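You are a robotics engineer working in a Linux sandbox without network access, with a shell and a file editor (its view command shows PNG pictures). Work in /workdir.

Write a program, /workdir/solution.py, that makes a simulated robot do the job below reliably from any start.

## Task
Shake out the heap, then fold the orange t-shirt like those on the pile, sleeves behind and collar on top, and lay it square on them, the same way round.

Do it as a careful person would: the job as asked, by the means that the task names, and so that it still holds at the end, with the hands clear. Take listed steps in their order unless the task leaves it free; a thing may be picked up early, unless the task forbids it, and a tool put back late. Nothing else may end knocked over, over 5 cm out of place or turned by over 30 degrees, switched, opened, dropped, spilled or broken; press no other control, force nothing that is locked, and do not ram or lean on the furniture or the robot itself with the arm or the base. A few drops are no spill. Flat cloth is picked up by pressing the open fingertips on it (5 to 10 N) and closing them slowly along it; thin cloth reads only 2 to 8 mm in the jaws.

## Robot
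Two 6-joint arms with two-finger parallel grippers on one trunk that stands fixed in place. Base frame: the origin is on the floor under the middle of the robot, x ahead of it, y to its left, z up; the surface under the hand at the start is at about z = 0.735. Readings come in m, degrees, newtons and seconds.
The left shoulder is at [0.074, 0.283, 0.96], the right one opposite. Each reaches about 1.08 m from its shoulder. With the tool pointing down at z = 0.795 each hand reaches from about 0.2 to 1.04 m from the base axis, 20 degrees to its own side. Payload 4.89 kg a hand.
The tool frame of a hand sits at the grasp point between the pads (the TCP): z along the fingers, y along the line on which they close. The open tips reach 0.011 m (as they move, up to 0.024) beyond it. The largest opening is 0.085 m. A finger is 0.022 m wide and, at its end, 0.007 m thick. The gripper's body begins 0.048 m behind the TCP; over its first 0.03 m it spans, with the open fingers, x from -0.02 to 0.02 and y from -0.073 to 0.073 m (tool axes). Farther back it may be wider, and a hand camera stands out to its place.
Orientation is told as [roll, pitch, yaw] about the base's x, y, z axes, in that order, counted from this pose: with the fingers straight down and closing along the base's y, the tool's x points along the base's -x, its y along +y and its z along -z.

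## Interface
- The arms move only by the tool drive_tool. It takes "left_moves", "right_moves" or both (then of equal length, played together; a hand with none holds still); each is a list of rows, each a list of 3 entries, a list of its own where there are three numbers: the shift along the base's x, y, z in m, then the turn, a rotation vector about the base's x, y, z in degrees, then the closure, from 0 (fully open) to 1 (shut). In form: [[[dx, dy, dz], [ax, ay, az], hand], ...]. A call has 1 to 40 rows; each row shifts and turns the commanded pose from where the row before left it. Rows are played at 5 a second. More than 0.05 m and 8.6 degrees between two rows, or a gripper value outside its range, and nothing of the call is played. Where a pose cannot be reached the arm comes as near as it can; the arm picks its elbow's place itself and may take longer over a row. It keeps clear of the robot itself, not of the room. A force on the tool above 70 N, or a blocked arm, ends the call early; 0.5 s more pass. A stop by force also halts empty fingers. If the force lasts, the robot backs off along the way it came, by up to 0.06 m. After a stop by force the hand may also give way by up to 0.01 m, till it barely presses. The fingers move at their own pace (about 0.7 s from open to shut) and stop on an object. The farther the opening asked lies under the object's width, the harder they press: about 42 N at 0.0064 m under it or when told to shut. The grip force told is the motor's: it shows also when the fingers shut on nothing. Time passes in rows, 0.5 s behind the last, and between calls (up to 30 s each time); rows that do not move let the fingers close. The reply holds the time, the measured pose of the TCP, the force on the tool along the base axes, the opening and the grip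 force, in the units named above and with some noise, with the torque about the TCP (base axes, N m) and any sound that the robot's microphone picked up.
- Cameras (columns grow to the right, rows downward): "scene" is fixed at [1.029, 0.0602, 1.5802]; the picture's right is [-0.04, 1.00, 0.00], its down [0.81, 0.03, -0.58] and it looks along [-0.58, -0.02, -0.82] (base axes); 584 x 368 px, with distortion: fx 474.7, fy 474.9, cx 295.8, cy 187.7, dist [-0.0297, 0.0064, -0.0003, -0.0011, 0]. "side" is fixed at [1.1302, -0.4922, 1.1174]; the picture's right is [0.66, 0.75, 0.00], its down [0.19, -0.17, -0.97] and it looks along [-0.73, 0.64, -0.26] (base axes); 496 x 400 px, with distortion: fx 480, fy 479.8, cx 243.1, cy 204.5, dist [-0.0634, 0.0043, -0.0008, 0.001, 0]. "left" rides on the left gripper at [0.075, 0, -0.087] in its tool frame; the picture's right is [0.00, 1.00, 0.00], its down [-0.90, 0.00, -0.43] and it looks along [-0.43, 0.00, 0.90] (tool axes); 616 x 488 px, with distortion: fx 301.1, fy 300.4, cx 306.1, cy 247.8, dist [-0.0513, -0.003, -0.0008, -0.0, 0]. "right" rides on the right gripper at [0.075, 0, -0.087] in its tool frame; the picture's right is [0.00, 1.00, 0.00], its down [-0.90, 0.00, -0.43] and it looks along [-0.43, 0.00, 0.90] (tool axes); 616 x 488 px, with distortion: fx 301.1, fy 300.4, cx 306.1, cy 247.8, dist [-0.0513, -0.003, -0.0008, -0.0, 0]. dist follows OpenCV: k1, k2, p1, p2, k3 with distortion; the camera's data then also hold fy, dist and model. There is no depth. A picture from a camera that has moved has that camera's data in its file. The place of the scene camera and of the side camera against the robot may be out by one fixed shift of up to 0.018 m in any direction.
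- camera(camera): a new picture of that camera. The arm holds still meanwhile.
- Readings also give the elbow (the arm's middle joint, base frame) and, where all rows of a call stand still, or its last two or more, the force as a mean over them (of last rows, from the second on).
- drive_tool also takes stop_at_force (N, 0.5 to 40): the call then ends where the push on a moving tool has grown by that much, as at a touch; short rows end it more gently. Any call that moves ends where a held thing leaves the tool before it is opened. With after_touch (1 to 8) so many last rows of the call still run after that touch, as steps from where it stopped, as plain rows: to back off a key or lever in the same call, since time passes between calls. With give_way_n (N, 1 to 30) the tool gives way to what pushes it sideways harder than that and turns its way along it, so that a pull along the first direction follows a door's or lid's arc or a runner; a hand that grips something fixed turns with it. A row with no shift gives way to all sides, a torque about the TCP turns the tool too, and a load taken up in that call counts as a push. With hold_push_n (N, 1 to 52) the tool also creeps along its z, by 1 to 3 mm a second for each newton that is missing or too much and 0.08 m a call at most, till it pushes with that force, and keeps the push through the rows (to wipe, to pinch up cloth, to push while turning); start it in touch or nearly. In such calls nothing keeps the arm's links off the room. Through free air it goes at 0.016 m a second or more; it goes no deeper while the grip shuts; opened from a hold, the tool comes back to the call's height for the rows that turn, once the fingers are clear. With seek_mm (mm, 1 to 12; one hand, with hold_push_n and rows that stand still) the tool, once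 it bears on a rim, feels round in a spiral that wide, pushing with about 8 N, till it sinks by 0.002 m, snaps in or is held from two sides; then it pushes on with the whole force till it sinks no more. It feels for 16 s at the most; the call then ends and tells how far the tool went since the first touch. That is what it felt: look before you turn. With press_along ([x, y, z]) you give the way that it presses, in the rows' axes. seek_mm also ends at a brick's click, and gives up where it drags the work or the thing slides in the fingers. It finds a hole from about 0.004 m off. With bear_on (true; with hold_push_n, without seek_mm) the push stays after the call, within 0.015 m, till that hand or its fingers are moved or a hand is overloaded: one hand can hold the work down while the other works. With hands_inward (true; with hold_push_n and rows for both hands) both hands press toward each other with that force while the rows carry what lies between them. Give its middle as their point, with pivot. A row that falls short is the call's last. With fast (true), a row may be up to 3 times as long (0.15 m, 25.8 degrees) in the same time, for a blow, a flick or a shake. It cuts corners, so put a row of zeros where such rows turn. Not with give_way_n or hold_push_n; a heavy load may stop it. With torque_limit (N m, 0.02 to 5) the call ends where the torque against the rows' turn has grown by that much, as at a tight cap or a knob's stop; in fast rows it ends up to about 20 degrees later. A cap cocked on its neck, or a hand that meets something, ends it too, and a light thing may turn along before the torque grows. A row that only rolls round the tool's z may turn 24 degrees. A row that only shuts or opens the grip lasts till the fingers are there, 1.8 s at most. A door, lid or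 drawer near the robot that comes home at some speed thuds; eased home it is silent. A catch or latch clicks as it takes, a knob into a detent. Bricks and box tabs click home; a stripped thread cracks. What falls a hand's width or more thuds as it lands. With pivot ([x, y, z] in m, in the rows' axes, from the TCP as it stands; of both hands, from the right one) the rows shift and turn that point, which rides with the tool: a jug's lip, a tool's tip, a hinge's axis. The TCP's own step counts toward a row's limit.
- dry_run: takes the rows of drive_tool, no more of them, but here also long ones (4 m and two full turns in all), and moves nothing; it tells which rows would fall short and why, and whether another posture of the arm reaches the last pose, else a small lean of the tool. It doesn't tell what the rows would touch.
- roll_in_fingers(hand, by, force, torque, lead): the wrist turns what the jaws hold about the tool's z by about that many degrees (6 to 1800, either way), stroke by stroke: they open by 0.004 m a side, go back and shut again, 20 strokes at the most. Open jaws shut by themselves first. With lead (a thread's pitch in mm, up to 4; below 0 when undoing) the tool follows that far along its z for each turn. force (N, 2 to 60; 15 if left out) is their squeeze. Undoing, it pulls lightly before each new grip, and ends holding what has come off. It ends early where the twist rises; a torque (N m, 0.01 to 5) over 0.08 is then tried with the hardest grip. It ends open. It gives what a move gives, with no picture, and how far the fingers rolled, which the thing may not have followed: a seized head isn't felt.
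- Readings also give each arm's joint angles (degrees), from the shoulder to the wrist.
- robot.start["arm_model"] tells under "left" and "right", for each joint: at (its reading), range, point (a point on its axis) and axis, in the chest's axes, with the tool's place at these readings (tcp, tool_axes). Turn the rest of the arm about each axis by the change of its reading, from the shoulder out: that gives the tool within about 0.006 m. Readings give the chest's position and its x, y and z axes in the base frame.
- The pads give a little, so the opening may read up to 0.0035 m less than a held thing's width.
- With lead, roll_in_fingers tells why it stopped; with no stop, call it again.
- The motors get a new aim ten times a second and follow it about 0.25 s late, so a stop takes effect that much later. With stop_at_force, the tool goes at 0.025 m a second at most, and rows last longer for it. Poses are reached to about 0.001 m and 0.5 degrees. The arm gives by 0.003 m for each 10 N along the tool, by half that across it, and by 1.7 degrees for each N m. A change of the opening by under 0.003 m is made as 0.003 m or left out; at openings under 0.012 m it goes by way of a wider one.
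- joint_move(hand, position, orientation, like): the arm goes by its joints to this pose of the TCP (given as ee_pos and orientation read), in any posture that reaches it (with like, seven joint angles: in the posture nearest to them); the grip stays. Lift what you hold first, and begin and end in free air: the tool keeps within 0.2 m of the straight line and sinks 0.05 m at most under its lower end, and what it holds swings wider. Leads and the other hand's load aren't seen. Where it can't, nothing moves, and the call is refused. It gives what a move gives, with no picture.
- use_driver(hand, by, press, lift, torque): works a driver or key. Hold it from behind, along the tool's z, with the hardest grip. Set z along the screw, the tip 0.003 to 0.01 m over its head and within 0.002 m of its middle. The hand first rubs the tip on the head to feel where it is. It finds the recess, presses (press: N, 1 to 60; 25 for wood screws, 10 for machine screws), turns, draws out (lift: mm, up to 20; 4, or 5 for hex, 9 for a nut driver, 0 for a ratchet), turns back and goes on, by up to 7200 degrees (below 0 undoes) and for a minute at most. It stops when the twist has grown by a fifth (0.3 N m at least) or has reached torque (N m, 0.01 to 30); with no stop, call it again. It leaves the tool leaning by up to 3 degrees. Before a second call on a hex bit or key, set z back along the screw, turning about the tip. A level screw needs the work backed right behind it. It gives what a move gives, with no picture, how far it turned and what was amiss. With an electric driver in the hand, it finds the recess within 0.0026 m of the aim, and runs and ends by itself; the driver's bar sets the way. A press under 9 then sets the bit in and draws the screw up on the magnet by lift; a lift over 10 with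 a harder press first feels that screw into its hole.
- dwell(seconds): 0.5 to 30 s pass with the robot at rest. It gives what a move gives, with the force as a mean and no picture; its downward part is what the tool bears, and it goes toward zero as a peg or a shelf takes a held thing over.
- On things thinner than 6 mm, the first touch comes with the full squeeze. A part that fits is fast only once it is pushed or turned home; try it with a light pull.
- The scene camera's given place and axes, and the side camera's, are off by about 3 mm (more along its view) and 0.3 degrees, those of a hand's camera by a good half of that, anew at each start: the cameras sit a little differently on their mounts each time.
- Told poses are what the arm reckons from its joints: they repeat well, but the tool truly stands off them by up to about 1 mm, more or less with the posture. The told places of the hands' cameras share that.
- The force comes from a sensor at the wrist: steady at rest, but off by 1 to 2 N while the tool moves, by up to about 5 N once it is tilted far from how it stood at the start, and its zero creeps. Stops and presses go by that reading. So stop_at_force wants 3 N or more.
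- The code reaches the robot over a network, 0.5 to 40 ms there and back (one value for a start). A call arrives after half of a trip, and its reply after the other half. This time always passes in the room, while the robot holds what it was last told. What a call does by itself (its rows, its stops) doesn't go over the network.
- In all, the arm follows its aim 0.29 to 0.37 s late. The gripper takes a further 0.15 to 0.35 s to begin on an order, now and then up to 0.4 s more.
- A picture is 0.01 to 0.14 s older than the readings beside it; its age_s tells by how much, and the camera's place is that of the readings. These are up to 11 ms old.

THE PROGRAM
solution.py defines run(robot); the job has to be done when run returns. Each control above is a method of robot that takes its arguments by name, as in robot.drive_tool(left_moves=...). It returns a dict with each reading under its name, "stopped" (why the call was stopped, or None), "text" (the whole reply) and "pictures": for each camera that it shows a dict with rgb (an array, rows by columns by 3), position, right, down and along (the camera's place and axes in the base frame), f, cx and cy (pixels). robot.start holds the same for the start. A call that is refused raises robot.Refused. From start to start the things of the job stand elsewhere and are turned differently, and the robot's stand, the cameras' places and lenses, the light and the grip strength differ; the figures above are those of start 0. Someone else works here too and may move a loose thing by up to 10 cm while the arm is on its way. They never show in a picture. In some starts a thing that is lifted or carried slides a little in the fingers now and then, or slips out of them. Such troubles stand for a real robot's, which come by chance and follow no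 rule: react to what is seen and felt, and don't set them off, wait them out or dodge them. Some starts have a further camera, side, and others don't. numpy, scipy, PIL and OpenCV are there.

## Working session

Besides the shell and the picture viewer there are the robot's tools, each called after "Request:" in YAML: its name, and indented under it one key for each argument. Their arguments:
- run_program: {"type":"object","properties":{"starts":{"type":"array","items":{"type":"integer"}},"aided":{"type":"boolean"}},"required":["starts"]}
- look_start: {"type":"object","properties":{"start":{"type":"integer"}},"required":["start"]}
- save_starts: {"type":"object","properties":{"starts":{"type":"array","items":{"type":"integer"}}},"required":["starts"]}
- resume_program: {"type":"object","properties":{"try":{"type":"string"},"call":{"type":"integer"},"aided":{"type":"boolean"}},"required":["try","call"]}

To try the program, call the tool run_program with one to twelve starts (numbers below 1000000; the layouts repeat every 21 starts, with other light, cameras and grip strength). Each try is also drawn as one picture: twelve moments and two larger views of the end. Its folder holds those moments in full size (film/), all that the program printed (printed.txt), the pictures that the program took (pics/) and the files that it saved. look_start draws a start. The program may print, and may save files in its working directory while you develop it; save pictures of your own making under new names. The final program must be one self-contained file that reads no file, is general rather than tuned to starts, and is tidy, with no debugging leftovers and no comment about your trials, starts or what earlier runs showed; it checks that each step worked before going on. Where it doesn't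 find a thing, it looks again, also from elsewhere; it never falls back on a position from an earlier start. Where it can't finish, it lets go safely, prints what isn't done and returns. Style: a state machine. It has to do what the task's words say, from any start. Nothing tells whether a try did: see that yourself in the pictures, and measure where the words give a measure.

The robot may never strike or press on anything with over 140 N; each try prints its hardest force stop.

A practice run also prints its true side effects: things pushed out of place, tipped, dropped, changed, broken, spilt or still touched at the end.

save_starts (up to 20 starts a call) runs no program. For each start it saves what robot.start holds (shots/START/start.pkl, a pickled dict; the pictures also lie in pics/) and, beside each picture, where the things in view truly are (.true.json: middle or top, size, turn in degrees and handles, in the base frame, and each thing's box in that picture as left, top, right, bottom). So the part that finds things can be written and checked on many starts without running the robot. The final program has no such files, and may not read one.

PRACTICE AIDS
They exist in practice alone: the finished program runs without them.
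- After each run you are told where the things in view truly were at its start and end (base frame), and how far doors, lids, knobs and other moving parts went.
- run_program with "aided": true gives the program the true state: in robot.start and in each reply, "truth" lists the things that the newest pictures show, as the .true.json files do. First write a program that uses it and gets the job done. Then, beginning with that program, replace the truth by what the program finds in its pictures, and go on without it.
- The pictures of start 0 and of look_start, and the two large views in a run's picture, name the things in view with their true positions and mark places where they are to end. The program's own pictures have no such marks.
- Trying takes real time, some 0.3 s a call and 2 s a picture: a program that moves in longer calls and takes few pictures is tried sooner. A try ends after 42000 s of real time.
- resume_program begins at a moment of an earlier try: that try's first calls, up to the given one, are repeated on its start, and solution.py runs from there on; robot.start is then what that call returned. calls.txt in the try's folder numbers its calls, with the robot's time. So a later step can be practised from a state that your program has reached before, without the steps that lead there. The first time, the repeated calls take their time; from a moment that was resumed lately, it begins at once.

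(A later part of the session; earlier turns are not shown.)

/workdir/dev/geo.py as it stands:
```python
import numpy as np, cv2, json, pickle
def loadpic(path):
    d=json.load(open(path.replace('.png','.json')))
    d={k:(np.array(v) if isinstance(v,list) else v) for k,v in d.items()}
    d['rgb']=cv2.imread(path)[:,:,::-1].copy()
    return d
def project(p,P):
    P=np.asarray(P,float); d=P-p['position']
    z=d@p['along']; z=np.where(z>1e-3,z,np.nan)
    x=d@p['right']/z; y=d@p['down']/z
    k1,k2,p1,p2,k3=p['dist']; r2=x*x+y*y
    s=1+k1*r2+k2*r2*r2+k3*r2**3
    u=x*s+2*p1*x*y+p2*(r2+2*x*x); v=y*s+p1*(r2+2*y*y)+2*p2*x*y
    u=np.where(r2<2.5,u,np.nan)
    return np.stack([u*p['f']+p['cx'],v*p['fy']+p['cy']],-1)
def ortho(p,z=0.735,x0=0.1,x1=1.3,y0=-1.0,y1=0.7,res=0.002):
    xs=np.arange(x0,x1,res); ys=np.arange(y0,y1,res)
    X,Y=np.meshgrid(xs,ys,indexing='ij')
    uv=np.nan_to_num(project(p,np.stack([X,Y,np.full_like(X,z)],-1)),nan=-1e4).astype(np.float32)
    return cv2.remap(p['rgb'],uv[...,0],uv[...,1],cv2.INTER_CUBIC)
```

```bash
cd /workdir && sed -n 800,1180p solution.py
```

```text
    def pick_and_move(self, plan, options):
        option = self.pick(plan, options)
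        self.arms.go(*plan(option)[1])
        return option

    def corner_pinch(self, hand, corner, near_yaw, twist):
        """A pinch that closes from a corner of the shirt into the cloth; its depth changes after each trouble."""
        way = self.shirt.inward(corner)
        depth = 0.012 + 0.004 * (self.visits[State.RECOVER] % 3)
        return self.arms.pinch(hand, corner + depth * way, closing_yaw(way, near_yaw) + twist, 0.042)

    def carried(self, pinches, middle, height, turn, span, **leg):
        """Both pinches at a height, `span` apart around a middle, turned together from how they lay."""
        across = span / 2 * direction(heading(pinches[0].spot - pinches[1].spot) + turn)
        return Leg({p.hand: self.arms.pose(p.hand, middle + sign * across, height, turned(p.yaw + turn), leans(X))
                    for p, sign in zip(pinches, (1, -1))}, **leg)

    def hoist(self, pinches, middle, height, turn, span):
        """Legs that raise both pinches and bring them round to hang the shirt over a middle."""
        start = (pinches[0].spot + pinches[1].spot) / 2
        lying = distance(pinches[0].spot, pinches[1].spot)
        return [self.carried(pinches, start + (middle - start) * share, height * rise, turn * share,
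                             lying + (span - lying) * share)
                for share, rise in ((0, 0.25), (0.3, 0.55), (0.65, 0.85), (1, 1))]

    def by_the_hem(self, spots, sideways):
        """Pinches on the hem's corners, and legs that hang the shirt and lay it out along the lane.

        Where the hands would have to cross for that, they swap corners and lay it `sideways` by so many degrees.
        """
        left, right = spots[::-1] if sideways else spots
        swing, span = wrapped(heading(left - right) - 90), distance(left, right) - 0.002
        if abs(swing) > 115:
            raise OutOfReach("the arms would cross")
        if sideways:
            stops = [(np.array([self.hem_x + 0.22, y]), height, share * sideways - swing) for y, height, share in (
                (0.24, 0.47, 0.6), (0.24, 0.41, 0.6), (0.22, 0.25, 0.65), (0.02, 0.04, 1), (-0.02, 0.02, 1))]
        else:
            stops = [(np.array([self.hem_x + ahead, self.lane_y]), height, -swing) for ahead, height in (
                (0.48, 0.47), (0.47, 0.41), (0.32, 0.27), (0.06, 0.04), (0.02, 0.02))]
        yaws = [closing_yaw(left_of(left - right), -stops[-1][2] / 2 - SIDE[hand] * 20) for hand in HANDS]
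        pinches = [self.arms.pinch(*each, 0.03) for each in zip(HANDS, (left, right), yaws)]
        lay_out = [self.carried(pinches, *stop, span) for stop in stops[1:]]
        return pinches, self.hoist(pinches, *stops[0], span) + [Leg(rows=3)] + lay_out

    def fold_under(self, side, offsets, lifts, pull):
        """Lift the shirt along a fold line so that its side hangs, and lay it down on that side.

        The line's offsets from the shirt's middle and its lifts are given for the shoulder and for the hem.
        """
        fit, shirt, arms = self.fit, self.shirt, self.arms
        out, lifts = side * fit.v, np.array(lifts)
        shoulder = shirt.rim(fit.near(0, 0) - 0.06 * fit.u + offsets[0] * out, fit.u) - 0.014 * fit.u
        corner = fit.near(-SHIRT_LENGTH, side * SHIRT_WIDTH / 2)
        hem = shirt.rim(corner - (SHIRT_WIDTH / 2 - offsets[1]) * out + 0.05 * fit.u, -fit.u) + 0.015 * fit.u

        def plan(option):
            roll, far = option
            pinches = [arms.pinch(hand, spot, heading(fit.u), 0.035)
                       for hand, spot in ((far, shoulder), (other(far), hem))]

            def held(inward, heights, share, step):
                rolled = leaning(-share * roll * out)
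                return Leg({p.hand: arms.pose(p.hand, p.spot - shift * out, height, rolled * p.turn, leans(fit.u))
                            for p, shift, height in zip(pinches, inward, heights)}, step=step)

            return pinches, [held(0.3 * lifts, 0.5 * lifts, 0.3, 0.04), held(0.95 * lifts, lifts, 0.7, 0.04), Leg(),
                             held((0.07, 0.06), (0.09, 0.08), 0.85, 0.03), held((0.01, 0.01), (0.03, 0.03), 1, 0.03),
                             held((-pull, -pull), (0.016, 0.014), 1, 0.03)]

        nearer = sorted(HANDS, key=lambda hand: distance(shoulder + 0.05 * out, SHOULDER[hand][:2]))
        self.pick_and_move(plan, product((35, 25, 12), nearer))
        arms.release(0.022 * out)
        self.where = fit.at(-SHIRT_LENGTH / 2, 0)

    def doubled(self, spot, u, height, tilts, lean=0, step=0.048):
        """Both hands on the fold of the doubled strip, keeping it taut; they lean alike, and only along the strip."""
        extra, holds = leans_along(u, 40), {}
        for hand, tilt in zip(HANDS, tilts):
            out = SIDE[hand] * left_of(u)
            place = spot + (GRIP_SPAN / 2 + 0.003) * out
            turn = leaning(lean * u) * turned(heading(u) - SIDE[hand] * 90, (2 - tilt) * out)
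            extra = extra[self.arms.in_reach(hand, np.array([*place, TABLE_Z + height]), leaning(extra) * turn)]
            if not len(extra):
                raise OutOfReach(f"the {hand} hand cannot reach {np.round(place, 2)}")
            holds[hand] = place, turn
        return Leg({hand: self.arms.pose(hand, place, height, leaning(extra[0]) * turn)
                    for hand, (place, turn) in holds.items()}, step=step)

    def lay_postures(self):
        """The hands' final lean along the pile and the tilt of each toward the other, the most upright first.

        The nearer the pile is to the robot, the more they have to lean to keep off its shoulder.
        """
        least = np.clip(500 * (self.pile.at(-0.09, 0.05)[0] - 0.335), -32, 0)
        return list(product(np.arange(least, -41, -8), ((12, 12), (20, 12), (28, 8), (24, 22))))

    def lay(self, posture, margin=0.0):
        """Legs that lay the doubled strip on the pile, open and rise; a margin rehearses them with less room."""
        lean, tilts = posture
        legs = [self.doubled(self.pile.at(along - LEAN_SHIFT * lean - share * margin, 0), self.pile.u,
                             PILE_HEIGHT + height, np.array(tilts) - 100 * margin, share * lean, 0.03)
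                for along, height, share in LAY_PATH]
        legs[-2].opening, legs[-2].rows = 0.035, 2
        return legs

    def slide_pile(self, goal):
        """Slide the pile to a frame, with the open right fingers low against one of its long sides.

        It follows the fingers only while it is pushed square to that side, so the way is a gentle curve.
        """
        pile, arms = self.pile, self.arms
        start = Frame(pile.origin, pile.v * np.sign(pile.local(goal.origin)[1]))
        ahead, aside = start.local(goal.origin)
        aside = np.clip(aside, -1.2 * ahead ** 2, 1.2 * ahead ** 2)
        turn = np.clip(wrapped(heading(goal.u) - heading(pile.u)), -120 * ahead, 120 * ahead)
        curve = CubicHermiteSpline([0, 1], [start.origin, start.at(ahead, aside)],
                                   [ahead * start.u, ahead * direction(heading(start.u) + turn)])
        yaw = closing_yaw(pile.u, heading(-start.u))

        def behind(share, gap, height=0.0035, step=0.048):
            push = unit(curve(share, 1))
            p = arms.pinch("right", curve(share) - (FOLDED_SIZE[1] / 2 + 0.004 + gap) * push,
                           yaw + wrapped(heading(push) - heading(start.u)), OPEN, height, 18 * push)
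            return Leg({"right": (p.place, p.turn)}, step=step)

        self.travel(behind(0, 0.035, 0.16).poses)
        arms.go(behind(0, 0.035, step=0.03), behind(0, 0, step=0.015),
                *(behind(share, 0, step=0.02) for share in np.linspace(0, 1, 9)[1:]),
                behind(1, 0.03), behind(1, 0.04, 0.16))

    def put_down(self):
        """Let go of whatever is held: on the spot if the hands are low, else back where it was taken."""
        arms = self.arms
        pinches, arms.holding = arms.holding, []
        if not pinches:
            return
        hands = [p.hand for p in pinches]
        height = min(arms.tip(hand)[2] for hand in hands) - TABLE_Z
        if height > 0.1:
            back = [replace(over(pinches, lift), opening=None) for lift in (max(height - 0.1, 0.03), 0.03)]
            with suppress(Trouble):
                arms.go(*arms.choose(list, (back, back[1:], [Leg(arms.shifted(hands, [0, 0, 0.08 - height]))])))
        arms.holding = pinches
        arms.release(opening=0.04)

    # ---- states

    def survey(self):
        """Find the table's edges, the pile and the heap, and choose a free lane for folding."""
        arms = self.arms
        self.travel({"left": self.look_pose("left", np.array([0.53, 0.15]), 0.6),
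                     "right": self.look_pose("right", np.array([0.44, -0.35]), 0.6)})
        left, right = (arms.view(hand, TABLE_Z) for hand in HANDS)
        sightings = [shirt for shirt in (left.shirt(), right.shirt()) if shirt]
        if sightings:
            self.where = max(sightings, key=lambda shirt: shirt.area).centre
        pile = arms.view("right", PILE_RIM_Z).pile()
        self.pile = fit_whole(pile, PILE) if pile and pile.whole else None
        if not self.pile or self.pile.error > 0.003:
            self.find_pile(pile.centre if pile else SEARCH_SPOTS[1])
        covered = np.any([shirt.mask for shirt in sightings] + [self.on_pile(GRID, 0.03)], axis=0)
        near_edge = right.table_edge(0, (-0.5, 0.1), (0.55, 0.12), covered)
        left_edge = left.table_edge(1, (0.42, 0.8), (0.1, 0.75), covered)
        arms.wall_y = right.table_edge(1, (0.4, 0.7), (self.pile.origin[1] - 0.12, -1.08), covered)
        self.hem_x = max(near_edge + 0.035, 0.34)
        self.lane_y = max(min(0.0, left_edge - 0.26), self.pile.patch.outline[:, 1].max() + 0.28)
        return State.INSPECT

    def inspect(self):
        """Look at the shirt and tell from its outline what it needs next."""
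        self.shirt = self.find(Plan.shirt, self.where, 0.6 if self.shakes else 0.42, SHIRT_RIM_Z)
        self.where = self.shirt.centre
        state = State.CHECK if self.shirt_on_pile() else self.next_on_table()
        self.remaining = REMAINING[state]
        return State.RETURN_PILE if self.pile_home and state is not State.LOCATE_PILE else state

    def shake_out(self):
        """Take the heap by two corners, stretch it, shake it and draw it over the table."""
        arms, corners = self.arms, self.corners_to_shake_by()
        near_x = max(self.hem_x, 0.38)
        hang_x = near_x + 0.13

        def turn(pinches):
            return wrapped(90 - heading(pinches[0].spot - pinches[1].spot))

        def plan(twists):
            near_yaw = (heading(corners[0] - corners[1]) - 90) / 2
            pinches = [self.corner_pinch(hand, corner, near_yaw, twist)
                       for hand, corner, twist in zip(HANDS, corners, twists)]
            slack_span = max(distance(*corners) - 0.024, 0.25)
            return pinches, self.hoist(pinches, np.array([hang_x, self.lane_y]), 0.52, turn(pinches), slack_span)

        def held(x, height, span, **leg):
            return self.carried(arms.holding, np.array([x, self.lane_y]), height, turn(arms.holding), span, **leg)

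        try:
            self.pick_and_move(plan, [(0, 0), (25, 0), (-25, 0), (0, 180), (180, 0)])
        except OutOfReach:
            return State.PULL_NEARER
        arms.go(held(hang_x, 0.52, 0.62, step=0.02), stop_at_force=4)
        span = arms.tip("left")[1] - arms.tip("right")[1] - 0.015
        arms.go(*(held(hang_x + swing, 0.52, span, step=0.15) for swing in (0, 0.09, -0.05, 0.09, -0.05, 0)), fast=True)
        arms.go(held(near_x, 0.44, span), Leg(rows=2), held(near_x, 0.38, span), held(near_x + 0.33, 0.04, span - 0.01))
        arms.release()
        self.shakes, self.hem_is_next = self.shakes + 1, True
        self.where = np.array([near_x + 0.22, self.lane_y])
        return State.INSPECT

    def pull_nearer(self):
        """One hand cannot reach its corner: the other hand draws that corner toward it."""
        corners = dict(zip(HANDS, self.corners_to_shake_by()))
        far = max(HANDS, key=lambda hand: distance(corners[hand], SHOULDER[hand][:2]))
        hand, start = other(far), corners[far]
        way = np.array([self.hem_x + 0.22, self.lane_y + SIDE[far] * 0.2]) - start
        goal = start + unit(way) * min(np.linalg.norm(way), 0.3)

        def plan(twist):
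            p = self.corner_pinch(hand, start, 0, twist)
            stops = ((p.spot, 0.06), ((p.spot + goal) / 2, 0.12), (goal, 0.025))
            return [p], [Leg({hand: self.arms.pose(hand, spot, height, p.turn)}) for spot, height in stops]

        self.travel({})
        self.pick_and_move(plan, (0, 25, -25, 180))
        self.arms.release()
        self.where = (goal + corners[hand]) / 2
        return State.INSPECT

    def spread(self):
        """Hang the shirt by its hem corners and draw it over the table, front up and collar away."""
        shirt, hem = self.shirt, fit_hem(self.shirt)
        back_up = shirt.print_spot() is None and hem.local(shirt.rim(hem.at(-0.4, 0), hem.u))[0] > -0.075
        within = [hem.near(-SHIRT_LENGTH, side * SHIRT_WIDTH / 2) - side * 0.011 * hem.v + 0.03 * hem.u
                  for side in ((-1, 1) if back_up else (1, -1))]
        spots = [shirt.rim(point, -hem.u) + 0.006 * hem.u for point in within]
        try:
            sideways = self.pick_and_move(lambda option: self.by_the_hem(spots, option), (0, -90, -70))
        except OutOfReach:
            return State.SHAKE_OUT
        self.arms.release(opening=0.04)
        self.hem_is_next = sideways != 0
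        self.where = np.array([self.hem_x + SHIRT_LENGTH / 2, self.lane_y])
        return State.INSPECT

    def fold_right(self):
        """Fold the right side with its sleeve behind."""
        self.fold_under(-1, offsets=(0.068, 0.077), lifts=(0.17, 0.12), pull=0.035)
        return State.INSPECT

    def fold_left(self):
        """Fold the left side with its sleeve behind, which leaves a strip."""
        self.fold_under(1, offsets=(0.074, 0.083), lifts=(0.145, 0.115), pull=0.008)
        return State.INSPECT

    def locate_pile(self):
        """Look at the pile afresh before laying the shirt on it."""
        self.find_pile(self.pile.origin)
        return State.STACK

    def fetch_pile(self):
        """Both hands cannot get over the pile: slide it next to the strip, for the time being."""
        pile = self.pile
        self.pile_home = self.pile_home or pile
        turn = np.clip(15 - heading(pile.u), -35, 35)
        chord = direction(heading(pile.v) + turn / 2)
        goal = pile.origin + chord * max(self.shirt.outline[:, 1].min() - 0.22 - pile.origin[1], 0.04) / chord[1]
        self.slide_pile(Frame(goal, direction(heading(pile.u) + turn)))
        self.find_pile(goal)
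        return State.INSPECT

    def stack(self):
        """Lift the strip by its middle so that it hangs in two, and lay it on the pile, collar up."""
        fit, arms = self.fit, self.arms
        outs = [SIDE[hand] * fit.v for hand in HANDS]
        middle = np.mean([self.shirt.rim(fit.near(0, 0) - FOLD_LINE * fit.u, out) for out in outs], axis=0)

        def lift(tilts):
            return [self.doubled(middle + 0.01 * fit.u, fit.u, 0.1, tilts), self.doubled(middle, fit.u, 0.29, tilts)]

        def plan(posture):
            pinches = [arms.pinch(hand, middle + GRIP_SPAN / 2 * out, heading(-out), GRIP_WIDTH, 0.0005, -tilt * out)
                       for hand, out, tilt in zip(HANDS, outs, posture[1])]
            return pinches, lift(posture[1]) + self.lay(posture, 0.012)

        try:
            posture = self.pick(plan, self.lay_postures())
        except OutOfReach:
            return State.FETCH_PILE
        arms.go(*lift(posture[1]))
        for _ in range(4):
            arms.go(self.lay(posture)[0], Leg(rows=2))
            if not self.follow_pile():
                break
            least_change = sorted(self.lay_postures(), key=lambda each: distance(each[1], posture[1]))
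            posture = arms.choose(lambda each: self.lay(each, 0.012), least_change)
        legs = self.lay(posture)
        arms.go(*legs[:-2])
        arms.holding, self.where = [], self.pile.origin
        arms.go(*legs[-2:])
        return State.PAT

    def pat(self):
        """Pat the folded shirt flat, beginning at the fold by which it was held."""
        pile, arms = self.pile, self.arms

        def above(along, height, opening, step=0.048):
            height += PILE_HEIGHT + finger_reach(opening) - TIP
            pose = arms.pose("right", pile.at(along, 0), height, turned(heading(pile.u)), leans_along(pile.u, 50))
            return Leg({"right": pose}, opening, step)

        self.travel(above(PATS[0][0], 0.12, OPEN).poses)
        arms.go(*(leg for along, height, opening in PATS for leg in (
            above(along, 0.06, opening), above(along, height, opening, 0.025), Leg(), above(along, 0.06, opening))))
        return State.INSPECT

    def return_pile(self):
        """Slide the pile back to where it stood, and follow it by the outline of what lies on top."""
        home, loaded = self.pile_home, self.shirt_on_pile()
        thing, z = (Plan.shirt, PACKET_RIM_Z) if loaded else (Plan.pile, PILE_RIM_Z)
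        top = self.find(thing, self.pile.origin, 0.5, z).shape(self.pile)
        self.slide_pile(home)
        self.pile = Fit(self.find(thing, home.origin, 0.5, z), top, home.origin, home.u)
        if loaded:
            self.where = self.pile.origin
        if abs(self.pile.local(home.origin)[1]) < 0.02:
            self.pile_home = None
        return State.INSPECT

    def check(self):
        """Measure the folded shirt against the pile under it."""
        self.shirt = self.find(Plan.shirt, self.pile.origin, 0.5, PACKET_RIM_Z)
        if not self.shirt.whole:
            raise Trouble("the shirt on the pile is not all in view")
        worst, share = max(faults(self.shirt, self.pile).items(), key=lambda fault: fault[1])
        if share > 1:
            print(f"The folded shirt is not neat enough, going by {worst}.")
            return State.TAKE_BACK
        self.remaining = None
        return State.FINISH

    def take_back(self):
        """Lift the shirt off the pile by a shoulder and draw it along the lane, to begin again."""
        arms, pile = self.arms, self.pile
        inner = GRID[morph(self.shirt.mask, cv2.MORPH_ERODE, 0.012)]
        inner = inner[self.on_pile(inner, -0.035)]
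        if not len(inner):
            return State.SHAKE_OUT
        p = arms.pinch("right", inner[np.argmax(inner @ (pile.u + pile.v))], heading(pile.u), 0.04, PILE_HEIGHT + 0.002)
        self.travel({})
        arms.go(*approach([p]))
        arms.take([p])
        middle, slant = np.array([self.hem_x + 0.26, self.lane_y]), np.array([0.18, 0.12])
        stops = ((p.spot, 0.35), (middle, 0.55), (middle + slant, 0.46), (middle - slant, 0.03))
        arms.go(*(Leg({p.hand: arms.pose(p.hand, spot, height, turned(p.yaw))}) for spot, height in stops))
        arms.release()
        self.visits = Counter({State.TAKE_BACK: self.visits[State.TAKE_BACK]})
        self.where, self.shakes, self.hem_is_next = middle, 1, False
        return State.INSPECT

    def recover(self):
        """After any trouble: put the shirt down and look again."""
        self.put_down()
        return State.INSPECT if self.lane_y is not None else State.SURVEY

    def finish(self):
        """Let go, put the pile back if it was fetched, and take the hands away."""
        self.put_down()
        if self.pile_home:
            with suppress(Trouble):
                self.return_pile()
        self.travel({})
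        return State.END


def run(robot):
    Job(robot).run()
```

Request:
run_program:
  starts: [6320,6307,6302,6306,6317,6312,6314,6301,6311,6313,6316,6300]

```text
start 6320: the program ran to its end; ended at 132 s after 84 calls; force stops 0; side effects: none; picture: runs/034_start6320/film.png
truly, at the start (base frame, m): orange t-shirt middle [0.646, 0.04, 0.767], its own corners (two of the hem, then the upper outer ends) [[0.645, 0.12, 0.736], [0.65, 0.047, 0.736], [0.545, -0.004, 0.736], [0.726, 0.092, 0.736]], the middle of its top edge [0.62, -0.042, 0.74], 21% lying open; folded blue t-shirt middle [0.515, -0.377, 0.766], turned -89.0 degrees; folded grey t-shirt middle [0.517, -0.381, 0.745], turned -90.0 degrees
truly, at the end (base frame, m): orange t-shirt middle [0.511, -0.381, 0.789], its own corners (two of the hem, then the upper outer ends) [[0.598, -0.33, 0.781], [0.596, -0.417, 0.782], [0.558, -0.357, 0.781], [0.573, -0.423, 0.791]], the middle of its top edge [0.626, -0.378, 0.778], 29% lying open; folded blue t-shirt middle [0.515, -0.377, 0.766], turned -89.0 degrees; folded grey t-shirt middle [0.517, -0.381, 0.745], turned -90.0 degrees
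The shirt lies folded on the pile.

start 6307: the program ran to its end; ended at 200 s after 128 calls; force stops 0; side effects: none; picture: runs/034_start6307/film.png
truly, at the start (base frame, m): orange t-shirt middle [0.791, -0.29, 0.767], its own corners (two of the hem, then the upper outer ends) [[0.798, -0.211, 0.736], [0.795, -0.284, 0.736], [0.686, -0.325, 0.736], [0.875, -0.248, 0.736]], the middle of its top edge [0.756, -0.37, 0.74], 21% lying open; folded blue t-shirt middle [0.591, -0.693, 0.766], turned -104.0 degrees; folded grey t-shirt middle [0.59, -0.701, 0.745], turned -105.0 degrees
truly, at the end (base frame, m): orange t-shirt middle [0.581, -0.695, 0.791], its own corners (two of the hem, then the upper outer ends) [[0.687, -0.662, 0.787], [0.65, -0.753, 0.785], [0.622, -0.725, 0.805], [0.636, -0.69, 0.789]], the middle of its top edge [0.694, -0.716, 0.778], 27% lying open
The shirt lies folded on the pile.

start 6302: the program ran to its end; ended at 131 s after 85 calls; force stops 0; side effects: none; picture: runs/034_start6302/film.png
truly, at the start (base frame, m): orange t-shirt middle [0.57, -0.034, 0.767], its own corners (two of the hem, then the upper outer ends) [[0.588, 0.044, 0.736], [0.575, -0.028, 0.736], [0.461, -0.053, 0.736], [0.66, -0.003, 0.736]], the middle of its top edge [0.524, -0.107, 0.74], 21% lying open; folded blue t-shirt middle [0.358, -0.414, 0.766], turned -82.0 degrees; folded grey t-shirt middle [0.362, -0.413, 0.745], turned -83.0 degrees
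truly, at the end (base frame, m): orange t-shirt middle [0.36, -0.416, 0.79], its own corners (two of the hem, then the upper outer ends) [[0.436, -0.368, 0.782], [0.447, -0.428, 0.783], [0.401, -0.404, 0.802], [0.414, -0.382, 0.785]], the middle of its top edge [0.471, -0.41, 0.777], 27% lying open; folded blue t-shirt middle [0.358, -0.414, 0.766], turned -82.0 degrees; folded grey t-shirt middle [0.362, -0.413, 0.745], turned -83.0 degrees
The shirt lies folded on the pile.

start 6306: the program ran to its end; ended at 132 s after 84 calls; force stops 0; side effects: none; picture: runs/034_start6306/film.png
truly, at the start (base frame, m): orange t-shirt middle [0.52, 0.031, 0.767], its own corners (two of the hem, then the upper outer ends) [[0.523, 0.11, 0.736], [0.524, 0.037, 0.736], [0.417, -0.008, 0.736], [0.602, 0.078, 0.736]], the middle of its top edge [0.489, -0.05, 0.74], 21% lying open; folded blue t-shirt middle [0.371, -0.345, 0.766], turned -74.0 degrees; folded grey t-shirt middle [0.375, -0.345, 0.745], turned -75.0 degrees
truly, at the end (base frame, m): orange t-shirt middle [0.362, -0.354, 0.79], its own corners (two of the hem, then the upper outer ends) [[0.435, -0.283, 0.797], [0.466, -0.377, 0.781], [0.401, -0.373, 0.808], [0.395, -0.354, 0.791]], the middle of its top edge [0.472, -0.323, 0.778], 27% lying open; folded blue t-shirt middle [0.371, -0.345, 0.766], turned -74.0 degrees; folded grey t-shirt middle [0.375, -0.345, 0.745], turned -75.0 degrees
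The shirt lies folded on the pile.

start 6317: the program ran to its end; ended at 133 s after 85 calls; force stops 0; side effects: none; picture: runs/034_start6317/film.png
truly, at the start (base frame, m): orange t-shirt middle [0.581, 0.082, 0.767], its own corners (two of the hem, then the upper outer ends) [[0.567, 0.16, 0.736], [0.583, 0.089, 0.736], [0.488, 0.022, 0.736], [0.651, 0.145, 0.736]], the middle of its top edge [0.568, -0.004, 0.74], 20% lying open; folded blue t-shirt middle [0.346, -0.361, 0.766], turned -94.0 degrees; folded grey t-shirt middle [0.347, -0.369, 0.745], turned -95.0 degrees
truly, at the end (base frame, m): orange t-shirt middle [0.342, -0.367, 0.789], its own corners (two of the hem, then the upper outer ends) [[0.438, -0.34, 0.787], [0.429, -0.406, 0.782], [0.359, -0.43, 0.806], [0.387, -0.375, 0.782]], the middle of its top edge [0.46, -0.373, 0.776], 26% lying open; folded blue t-shirt middle [0.346, -0.361, 0.766], turned -94.0 degrees; folded grey t-shirt middle [0.347, -0.369, 0.745], turned -95.0 degrees
The shirt lies folded on the pile.

start 6312: the program ran to its end; ended at 388 s after 243 calls; force stops 0; side effects: none; picture: runs/034_start6312/film.png
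truly, at the start (base frame, m): orange t-shirt middle [0.611, -0.178, 0.767], its own corners (two of the hem, then the upper outer ends) [[0.595, -0.1, 0.736], [0.613, -0.171, 0.736], [0.52, -0.24, 0.736], [0.679, -0.113, 0.736]], the middle of its top edge [0.6, -0.264, 0.74], 21% lying open; folded blue t-shirt middle [0.439, -0.522, 0.766], turned -65.0 degrees; folded grey t-shirt middle [0.443, -0.529, 0.745], turned -66.0 degrees
truly, at the end (base frame, m): orange t-shirt middle [0.434, -0.523, 0.79], its own corners (two of the hem, then the upper outer ends) [[0.489, -0.43, 0.783], [0.529, -0.537, 0.778], [0.485, -0.509, 0.782], [0.475, -0.48, 0.782]], the middle of its top edge [0.541, -0.477, 0.778], 28% lying open; folded blue t-shirt middle [0.439, -0.522, 0.766], turned -65.0 degrees; folded grey t-shirt middle [0.443, -0.529, 0.745], turned -66.0 degrees
The folded shirt is not neat enough, going by cloth sticking out.
The shirt lies folded on the pile.

start 6314: the program ran to its end; ended at 136 s after 87 calls; force stops 0; side effects: none; picture: runs/034_start6314/film.png
truly, at the start (base frame, m): orange t-shirt middle [0.587, 0.037, 0.767], its own corners (two of the hem, then the upper outer ends) [[0.593, 0.116, 0.736], [0.591, 0.043, 0.736], [0.482, 0.001, 0.736], [0.671, 0.08, 0.736]], the middle of its top edge [0.553, -0.043, 0.74], 21% lying open; folded blue t-shirt middle [0.411, -0.433, 0.766], turned -122.0 degrees
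truly, at the end (base frame, m): orange t-shirt middle [0.408, -0.429, 0.789], its own corners (two of the hem, then the upper outer ends) [[0.506, -0.441, 0.78], [0.462, -0.508, 0.782], [0.454, -0.44, 0.781], [0.437, -0.485, 0.789]], the middle of its top edge [0.512, -0.477, 0.778], 28% lying open; folded blue t-shirt middle [0.411, -0.433, 0.766], turned -122.0 degrees; folded grey t-shirt middle [0.407, -0.433, 0.745], turned -124.0 degrees
The shirt lies folded on the pile.

start 6301: the program ran to its end; ended at 134 s after 86 calls; force stops 0; side effects: none; picture: runs/034_start6301/film.png
truly, at the start (base frame, m): orange t-shirt middle [0.569, -0.038, 0.767], its own corners (two of the hem, then the upper outer ends) [[0.541, 0.036, 0.736], [0.57, -0.031, 0.736], [0.49, -0.115, 0.736], [0.626, 0.037, 0.736]], the middle of its top edge [0.572, -0.125, 0.74], 21% lying open; folded blue t-shirt middle [0.414, -0.33, 0.766], turned -68.0 degrees; folded grey t-shirt middle [0.417, -0.334, 0.745], turned -70.0 degrees
truly, at the end (base frame, m): orange t-shirt middle [0.413, -0.331, 0.79], its own corners (two of the hem, then the upper outer ends) [[0.484, -0.259, 0.781], [0.516, -0.339, 0.786], [0.467, -0.326, 0.81], [0.432, -0.305, 0.789]], the middle of its top edge [0.509, -0.294, 0.778], 26% lying open; folded blue t-shirt middle [0.414, -0.33, 0.766], turned -68.0 degrees; folded grey t-shirt middle [0.417, -0.334, 0.745], turned -70.0 degrees
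The shirt lies folded on the pile.

start 6311: the program ran to its end; ended at 136 s after 83 calls; force stops 0; side effects: none; picture: runs/034_start6311/film.png
truly, at the start (base frame, m): orange t-shirt middle [0.563, -0.116, 0.767], its own corners (two of the hem, then the upper outer ends) [[0.573, -0.037, 0.736], [0.567, -0.11, 0.736], [0.456, -0.146, 0.736], [0.648, -0.076, 0.736]], the middle of its top edge [0.525, -0.194, 0.74], 20% lying open; folded blue t-shirt middle [0.409, -0.495, 0.766], turned -66.0 degrees; folded grey t-shirt middle [0.412, -0.501, 0.745], turned -67.0 degrees
truly, at the end (base frame, m): orange t-shirt middle [0.409, -0.499, 0.791], its own corners (two of the hem, then the upper outer ends) [[0.464, -0.424, 0.778], [0.49, -0.486, 0.782], [0.462, -0.498, 0.804], [0.45, -0.445, 0.783]], the middle of its top edge [0.518, -0.46, 0.778], 27% lying open; folded blue t-shirt middle [0.409, -0.495, 0.766], turned -66.0 degrees; folded grey t-shirt middle [0.412, -0.501, 0.745], turned -67.0 degrees
The shirt lies folded on the pile.

start 6313: the program ran to its end; ended at 133 s after 85 calls; force stops 0; side effects: none; picture: runs/034_start6313/film.png
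truly, at the start (base frame, m): orange t-shirt middle [0.535, -0.016, 0.767], its own corners (two of the hem, then the upper outer ends) [[0.551, 0.061, 0.736], [0.54, -0.011, 0.736], [0.427, -0.039, 0.736], [0.624, 0.017, 0.736]], the middle of its top edge [0.492, -0.092, 0.74], 21% lying open; folded blue t-shirt middle [0.418, -0.387, 0.766], turned -66.0 degrees; folded grey t-shirt middle [0.421, -0.393, 0.745], turned -67.0 degrees
truly, at the end (base frame, m): orange t-shirt middle [0.414, -0.392, 0.789], its own corners (two of the hem, then the upper outer ends) [[0.483, -0.325, 0.784], [0.505, -0.378, 0.782], [0.47, -0.402, 0.794], [0.453, -0.378, 0.793]], the middle of its top edge [0.521, -0.346, 0.778], 27% lying open; folded blue t-shirt middle [0.418, -0.387, 0.766], turned -66.0 degrees; folded grey t-shirt middle [0.421, -0.393, 0.745], turned -67.0 degrees
The shirt lies folded on the pile.

start 6316: the program ran to its end; ended at 131 s after 84 calls; force stops 0; side effects: none; picture: runs/034_start6316/film.png
truly, at the start (base frame, m): orange t-shirt middle [0.632, 0.066, 0.767], its own corners (two of the hem, then the upper outer ends) [[0.637, 0.145, 0.736], [0.636, 0.072, 0.736], [0.528, 0.029, 0.736], [0.715, 0.111, 0.736]], the middle of its top edge [0.599, -0.015, 0.74], 21% lying open; folded blue t-shirt middle [0.383, -0.368, 0.766], turned -57.0 degrees; folded grey t-shirt middle [0.386, -0.375, 0.745], turned -58.0 degrees
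truly, at the end (base frame, m): orange t-shirt middle [0.378, -0.37, 0.791], its own corners (two of the hem, then the upper outer ends) [[0.433, -0.286, 0.782], [0.467, -0.343, 0.78], [0.438, -0.356, 0.812], [0.414, -0.331, 0.781]], the middle of its top edge [0.473, -0.323, 0.778], 26% lying open; folded blue t-shirt middle [0.383, -0.368, 0.766], turned -57.0 degrees; folded grey t-shirt middle [0.386, -0.375, 0.745], turned -58.0 degrees
The shirt lies folded on the pile.

start 6300: the program ran to its end; ended at 134 s after 85 calls; force stops 0; side effects: none; picture: runs/034_start6300/film.png
truly, at the start (base frame, m): orange t-shirt middle [0.716, -0.04, 0.767], its own corners (two of the hem, then the upper outer ends) [[0.717, 0.039, 0.736], [0.72, -0.033, 0.736], [0.614, -0.082, 0.736], [0.797, 0.009, 0.736]], the middle of its top edge [0.687, -0.122, 0.74], 21% lying open; folded blue t-shirt middle [0.527, -0.364, 0.766], turned -86.0 degrees; folded grey t-shirt middle [0.532, -0.366, 0.745], turned -87.0 degrees
truly, at the end (base frame, m): orange t-shirt middle [0.522, -0.373, 0.791], its own corners (two of the hem, then the upper outer ends) [[0.6, -0.336, 0.778], [0.604, -0.412, 0.778], [0.574, -0.354, 0.782], [0.576, -0.343, 0.782]], the middle of its top edge [0.641, -0.367, 0.778], 28% lying open; folded blue t-shirt middle [0.527, -0.364, 0.766], turned -86.0 degrees; folded grey t-shirt middle [0.532, -0.366, 0.745], turned -87.0 degrees
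The shirt lies folded on the pile.
```

```bash
cd /workdir && cat dev/fin.py && ls runs | grep ^034 && S=300 python3 dev/fin.py $(ls -d runs/034_*) ; ls -la dev/o.png; cmp <(cat src/a_head.py src/b_see.py src/c_move.py src/d_job.py) solution.py && echo same
```

```text
# fin.py run...: for each run the last plan view of the packet (pile outline in yellow), and the last scene/side crops
exec(open('dev/t6.py').read().split("if __name__")[0])
import re,json,os
from geo import project
ims=[]; S=int(os.environ.get('S',330))
for r in sys.argv[1:]:
    fs=sorted(glob.glob(f'runs/{r}/pics/*.png')); J=[json.load(open(f[:-3]+'json')) for f in fs]
    hand=[f for f in fs if f.endswith(('right.png','left.png'))][-1]
    pl=Plan(loadpic(hand),PACKET_TOP); s=pl.shirt()
    lines=[]; o=s.centre
    if os.path.exists(f'runs/{r}/log.txt'):
        log=open(f'runs/{r}/log.txt').read()
        m=re.findall(r'^at \[\s*(\S+)\s+(\S+?)\s*\] (\S+)',log,re.M) or re.findall(r'^pile \[\s*(\S+)\s+(\S+?)\s*\] (\S+)',log,re.M)
        p=np.array([float(m[-1][0]),float(m[-1][1])]); u=direction(float(m[-1][2]))
        if np.linalg.norm(p-o)<0.05: lines=[p+PILE[:,:2]@np.vstack([u,left_of(u)])]
    im=show(pl,c=o,R=0.16,S=S,lines=lines); cv2.putText(im,r,(4,16),0,0.55,(255,255,255),1); ims.append(im)
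    for cam in ('scene','side'):
        c=[f for f in fs if cam in f]
        if not c: ims.append(im*0); continue
        p=loadpic(c[-1]); q=project(p,[*o,0.78]).astype(int); h=int(0.17*p['f']/np.linalg.norm(p['position']-[*o,0.78]))
        big=cv2.copyMakeBorder(p['rgb'],600,600,600,600,0); q=np.clip(q,-300,900)
        ims.append(cv2.resize(big[q[1]+600-h:q[1]+600+h,q[0]+600-h:q[0]+600+h],(S,S),interpolation=cv2.INTER_CUBIC))
sheet(ims,6 if len(ims)>9 else 3)
034_start6300
034_start6301
034_start6302
034_start6306
034_start6307
034_start6311
034_start6312
034_start6313
034_start6314
034_start6316
034_start6317
034_start6320
-rw-r--r-- 1 agent agent 2326442 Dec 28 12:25 dev/o.png
sameTraceback (most recent call last):
  File "/workdir/dev/fin.py", line 8, in <module>
    hand=[f for f in fs if f.endswith(('right.png','left.png'))][-1]
         ~~~~~~~~~~~~~~~~~~~~~~~~~~~~~~~~~~~~~~~~~~~~~~~~~~~~~~~^^^^
IndexError: list index out of range
```

```bash
cd /workdir && S=300 python3 dev/fin.py 034_start6320 034_start6307 034_start6302 034_start6306 034_start6317 034_start6312 && cp dev/o.png dev/o1.png && S=300 python3 dev/fin.py 034_start6314 034_start6301 034_start6311 034_start6313 034_start6316 034_start6300 && cp dev/o.png dev/o2.png; ls runs/034_start6320 runs/034_start6320/film | head -50
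```

```text
runs/034_start6320:
calls.txt
film
film.png
pics
printed.txt
solution.py

runs/034_start6320/film:
00_0s.png
01_16s.png
02_28s.png
03_33s.png
04_48s.png
05_60s.png
06_71s.png
07_82s.png
08_94s.png
09_102s.png
10_114s.png
11_132s.png
```

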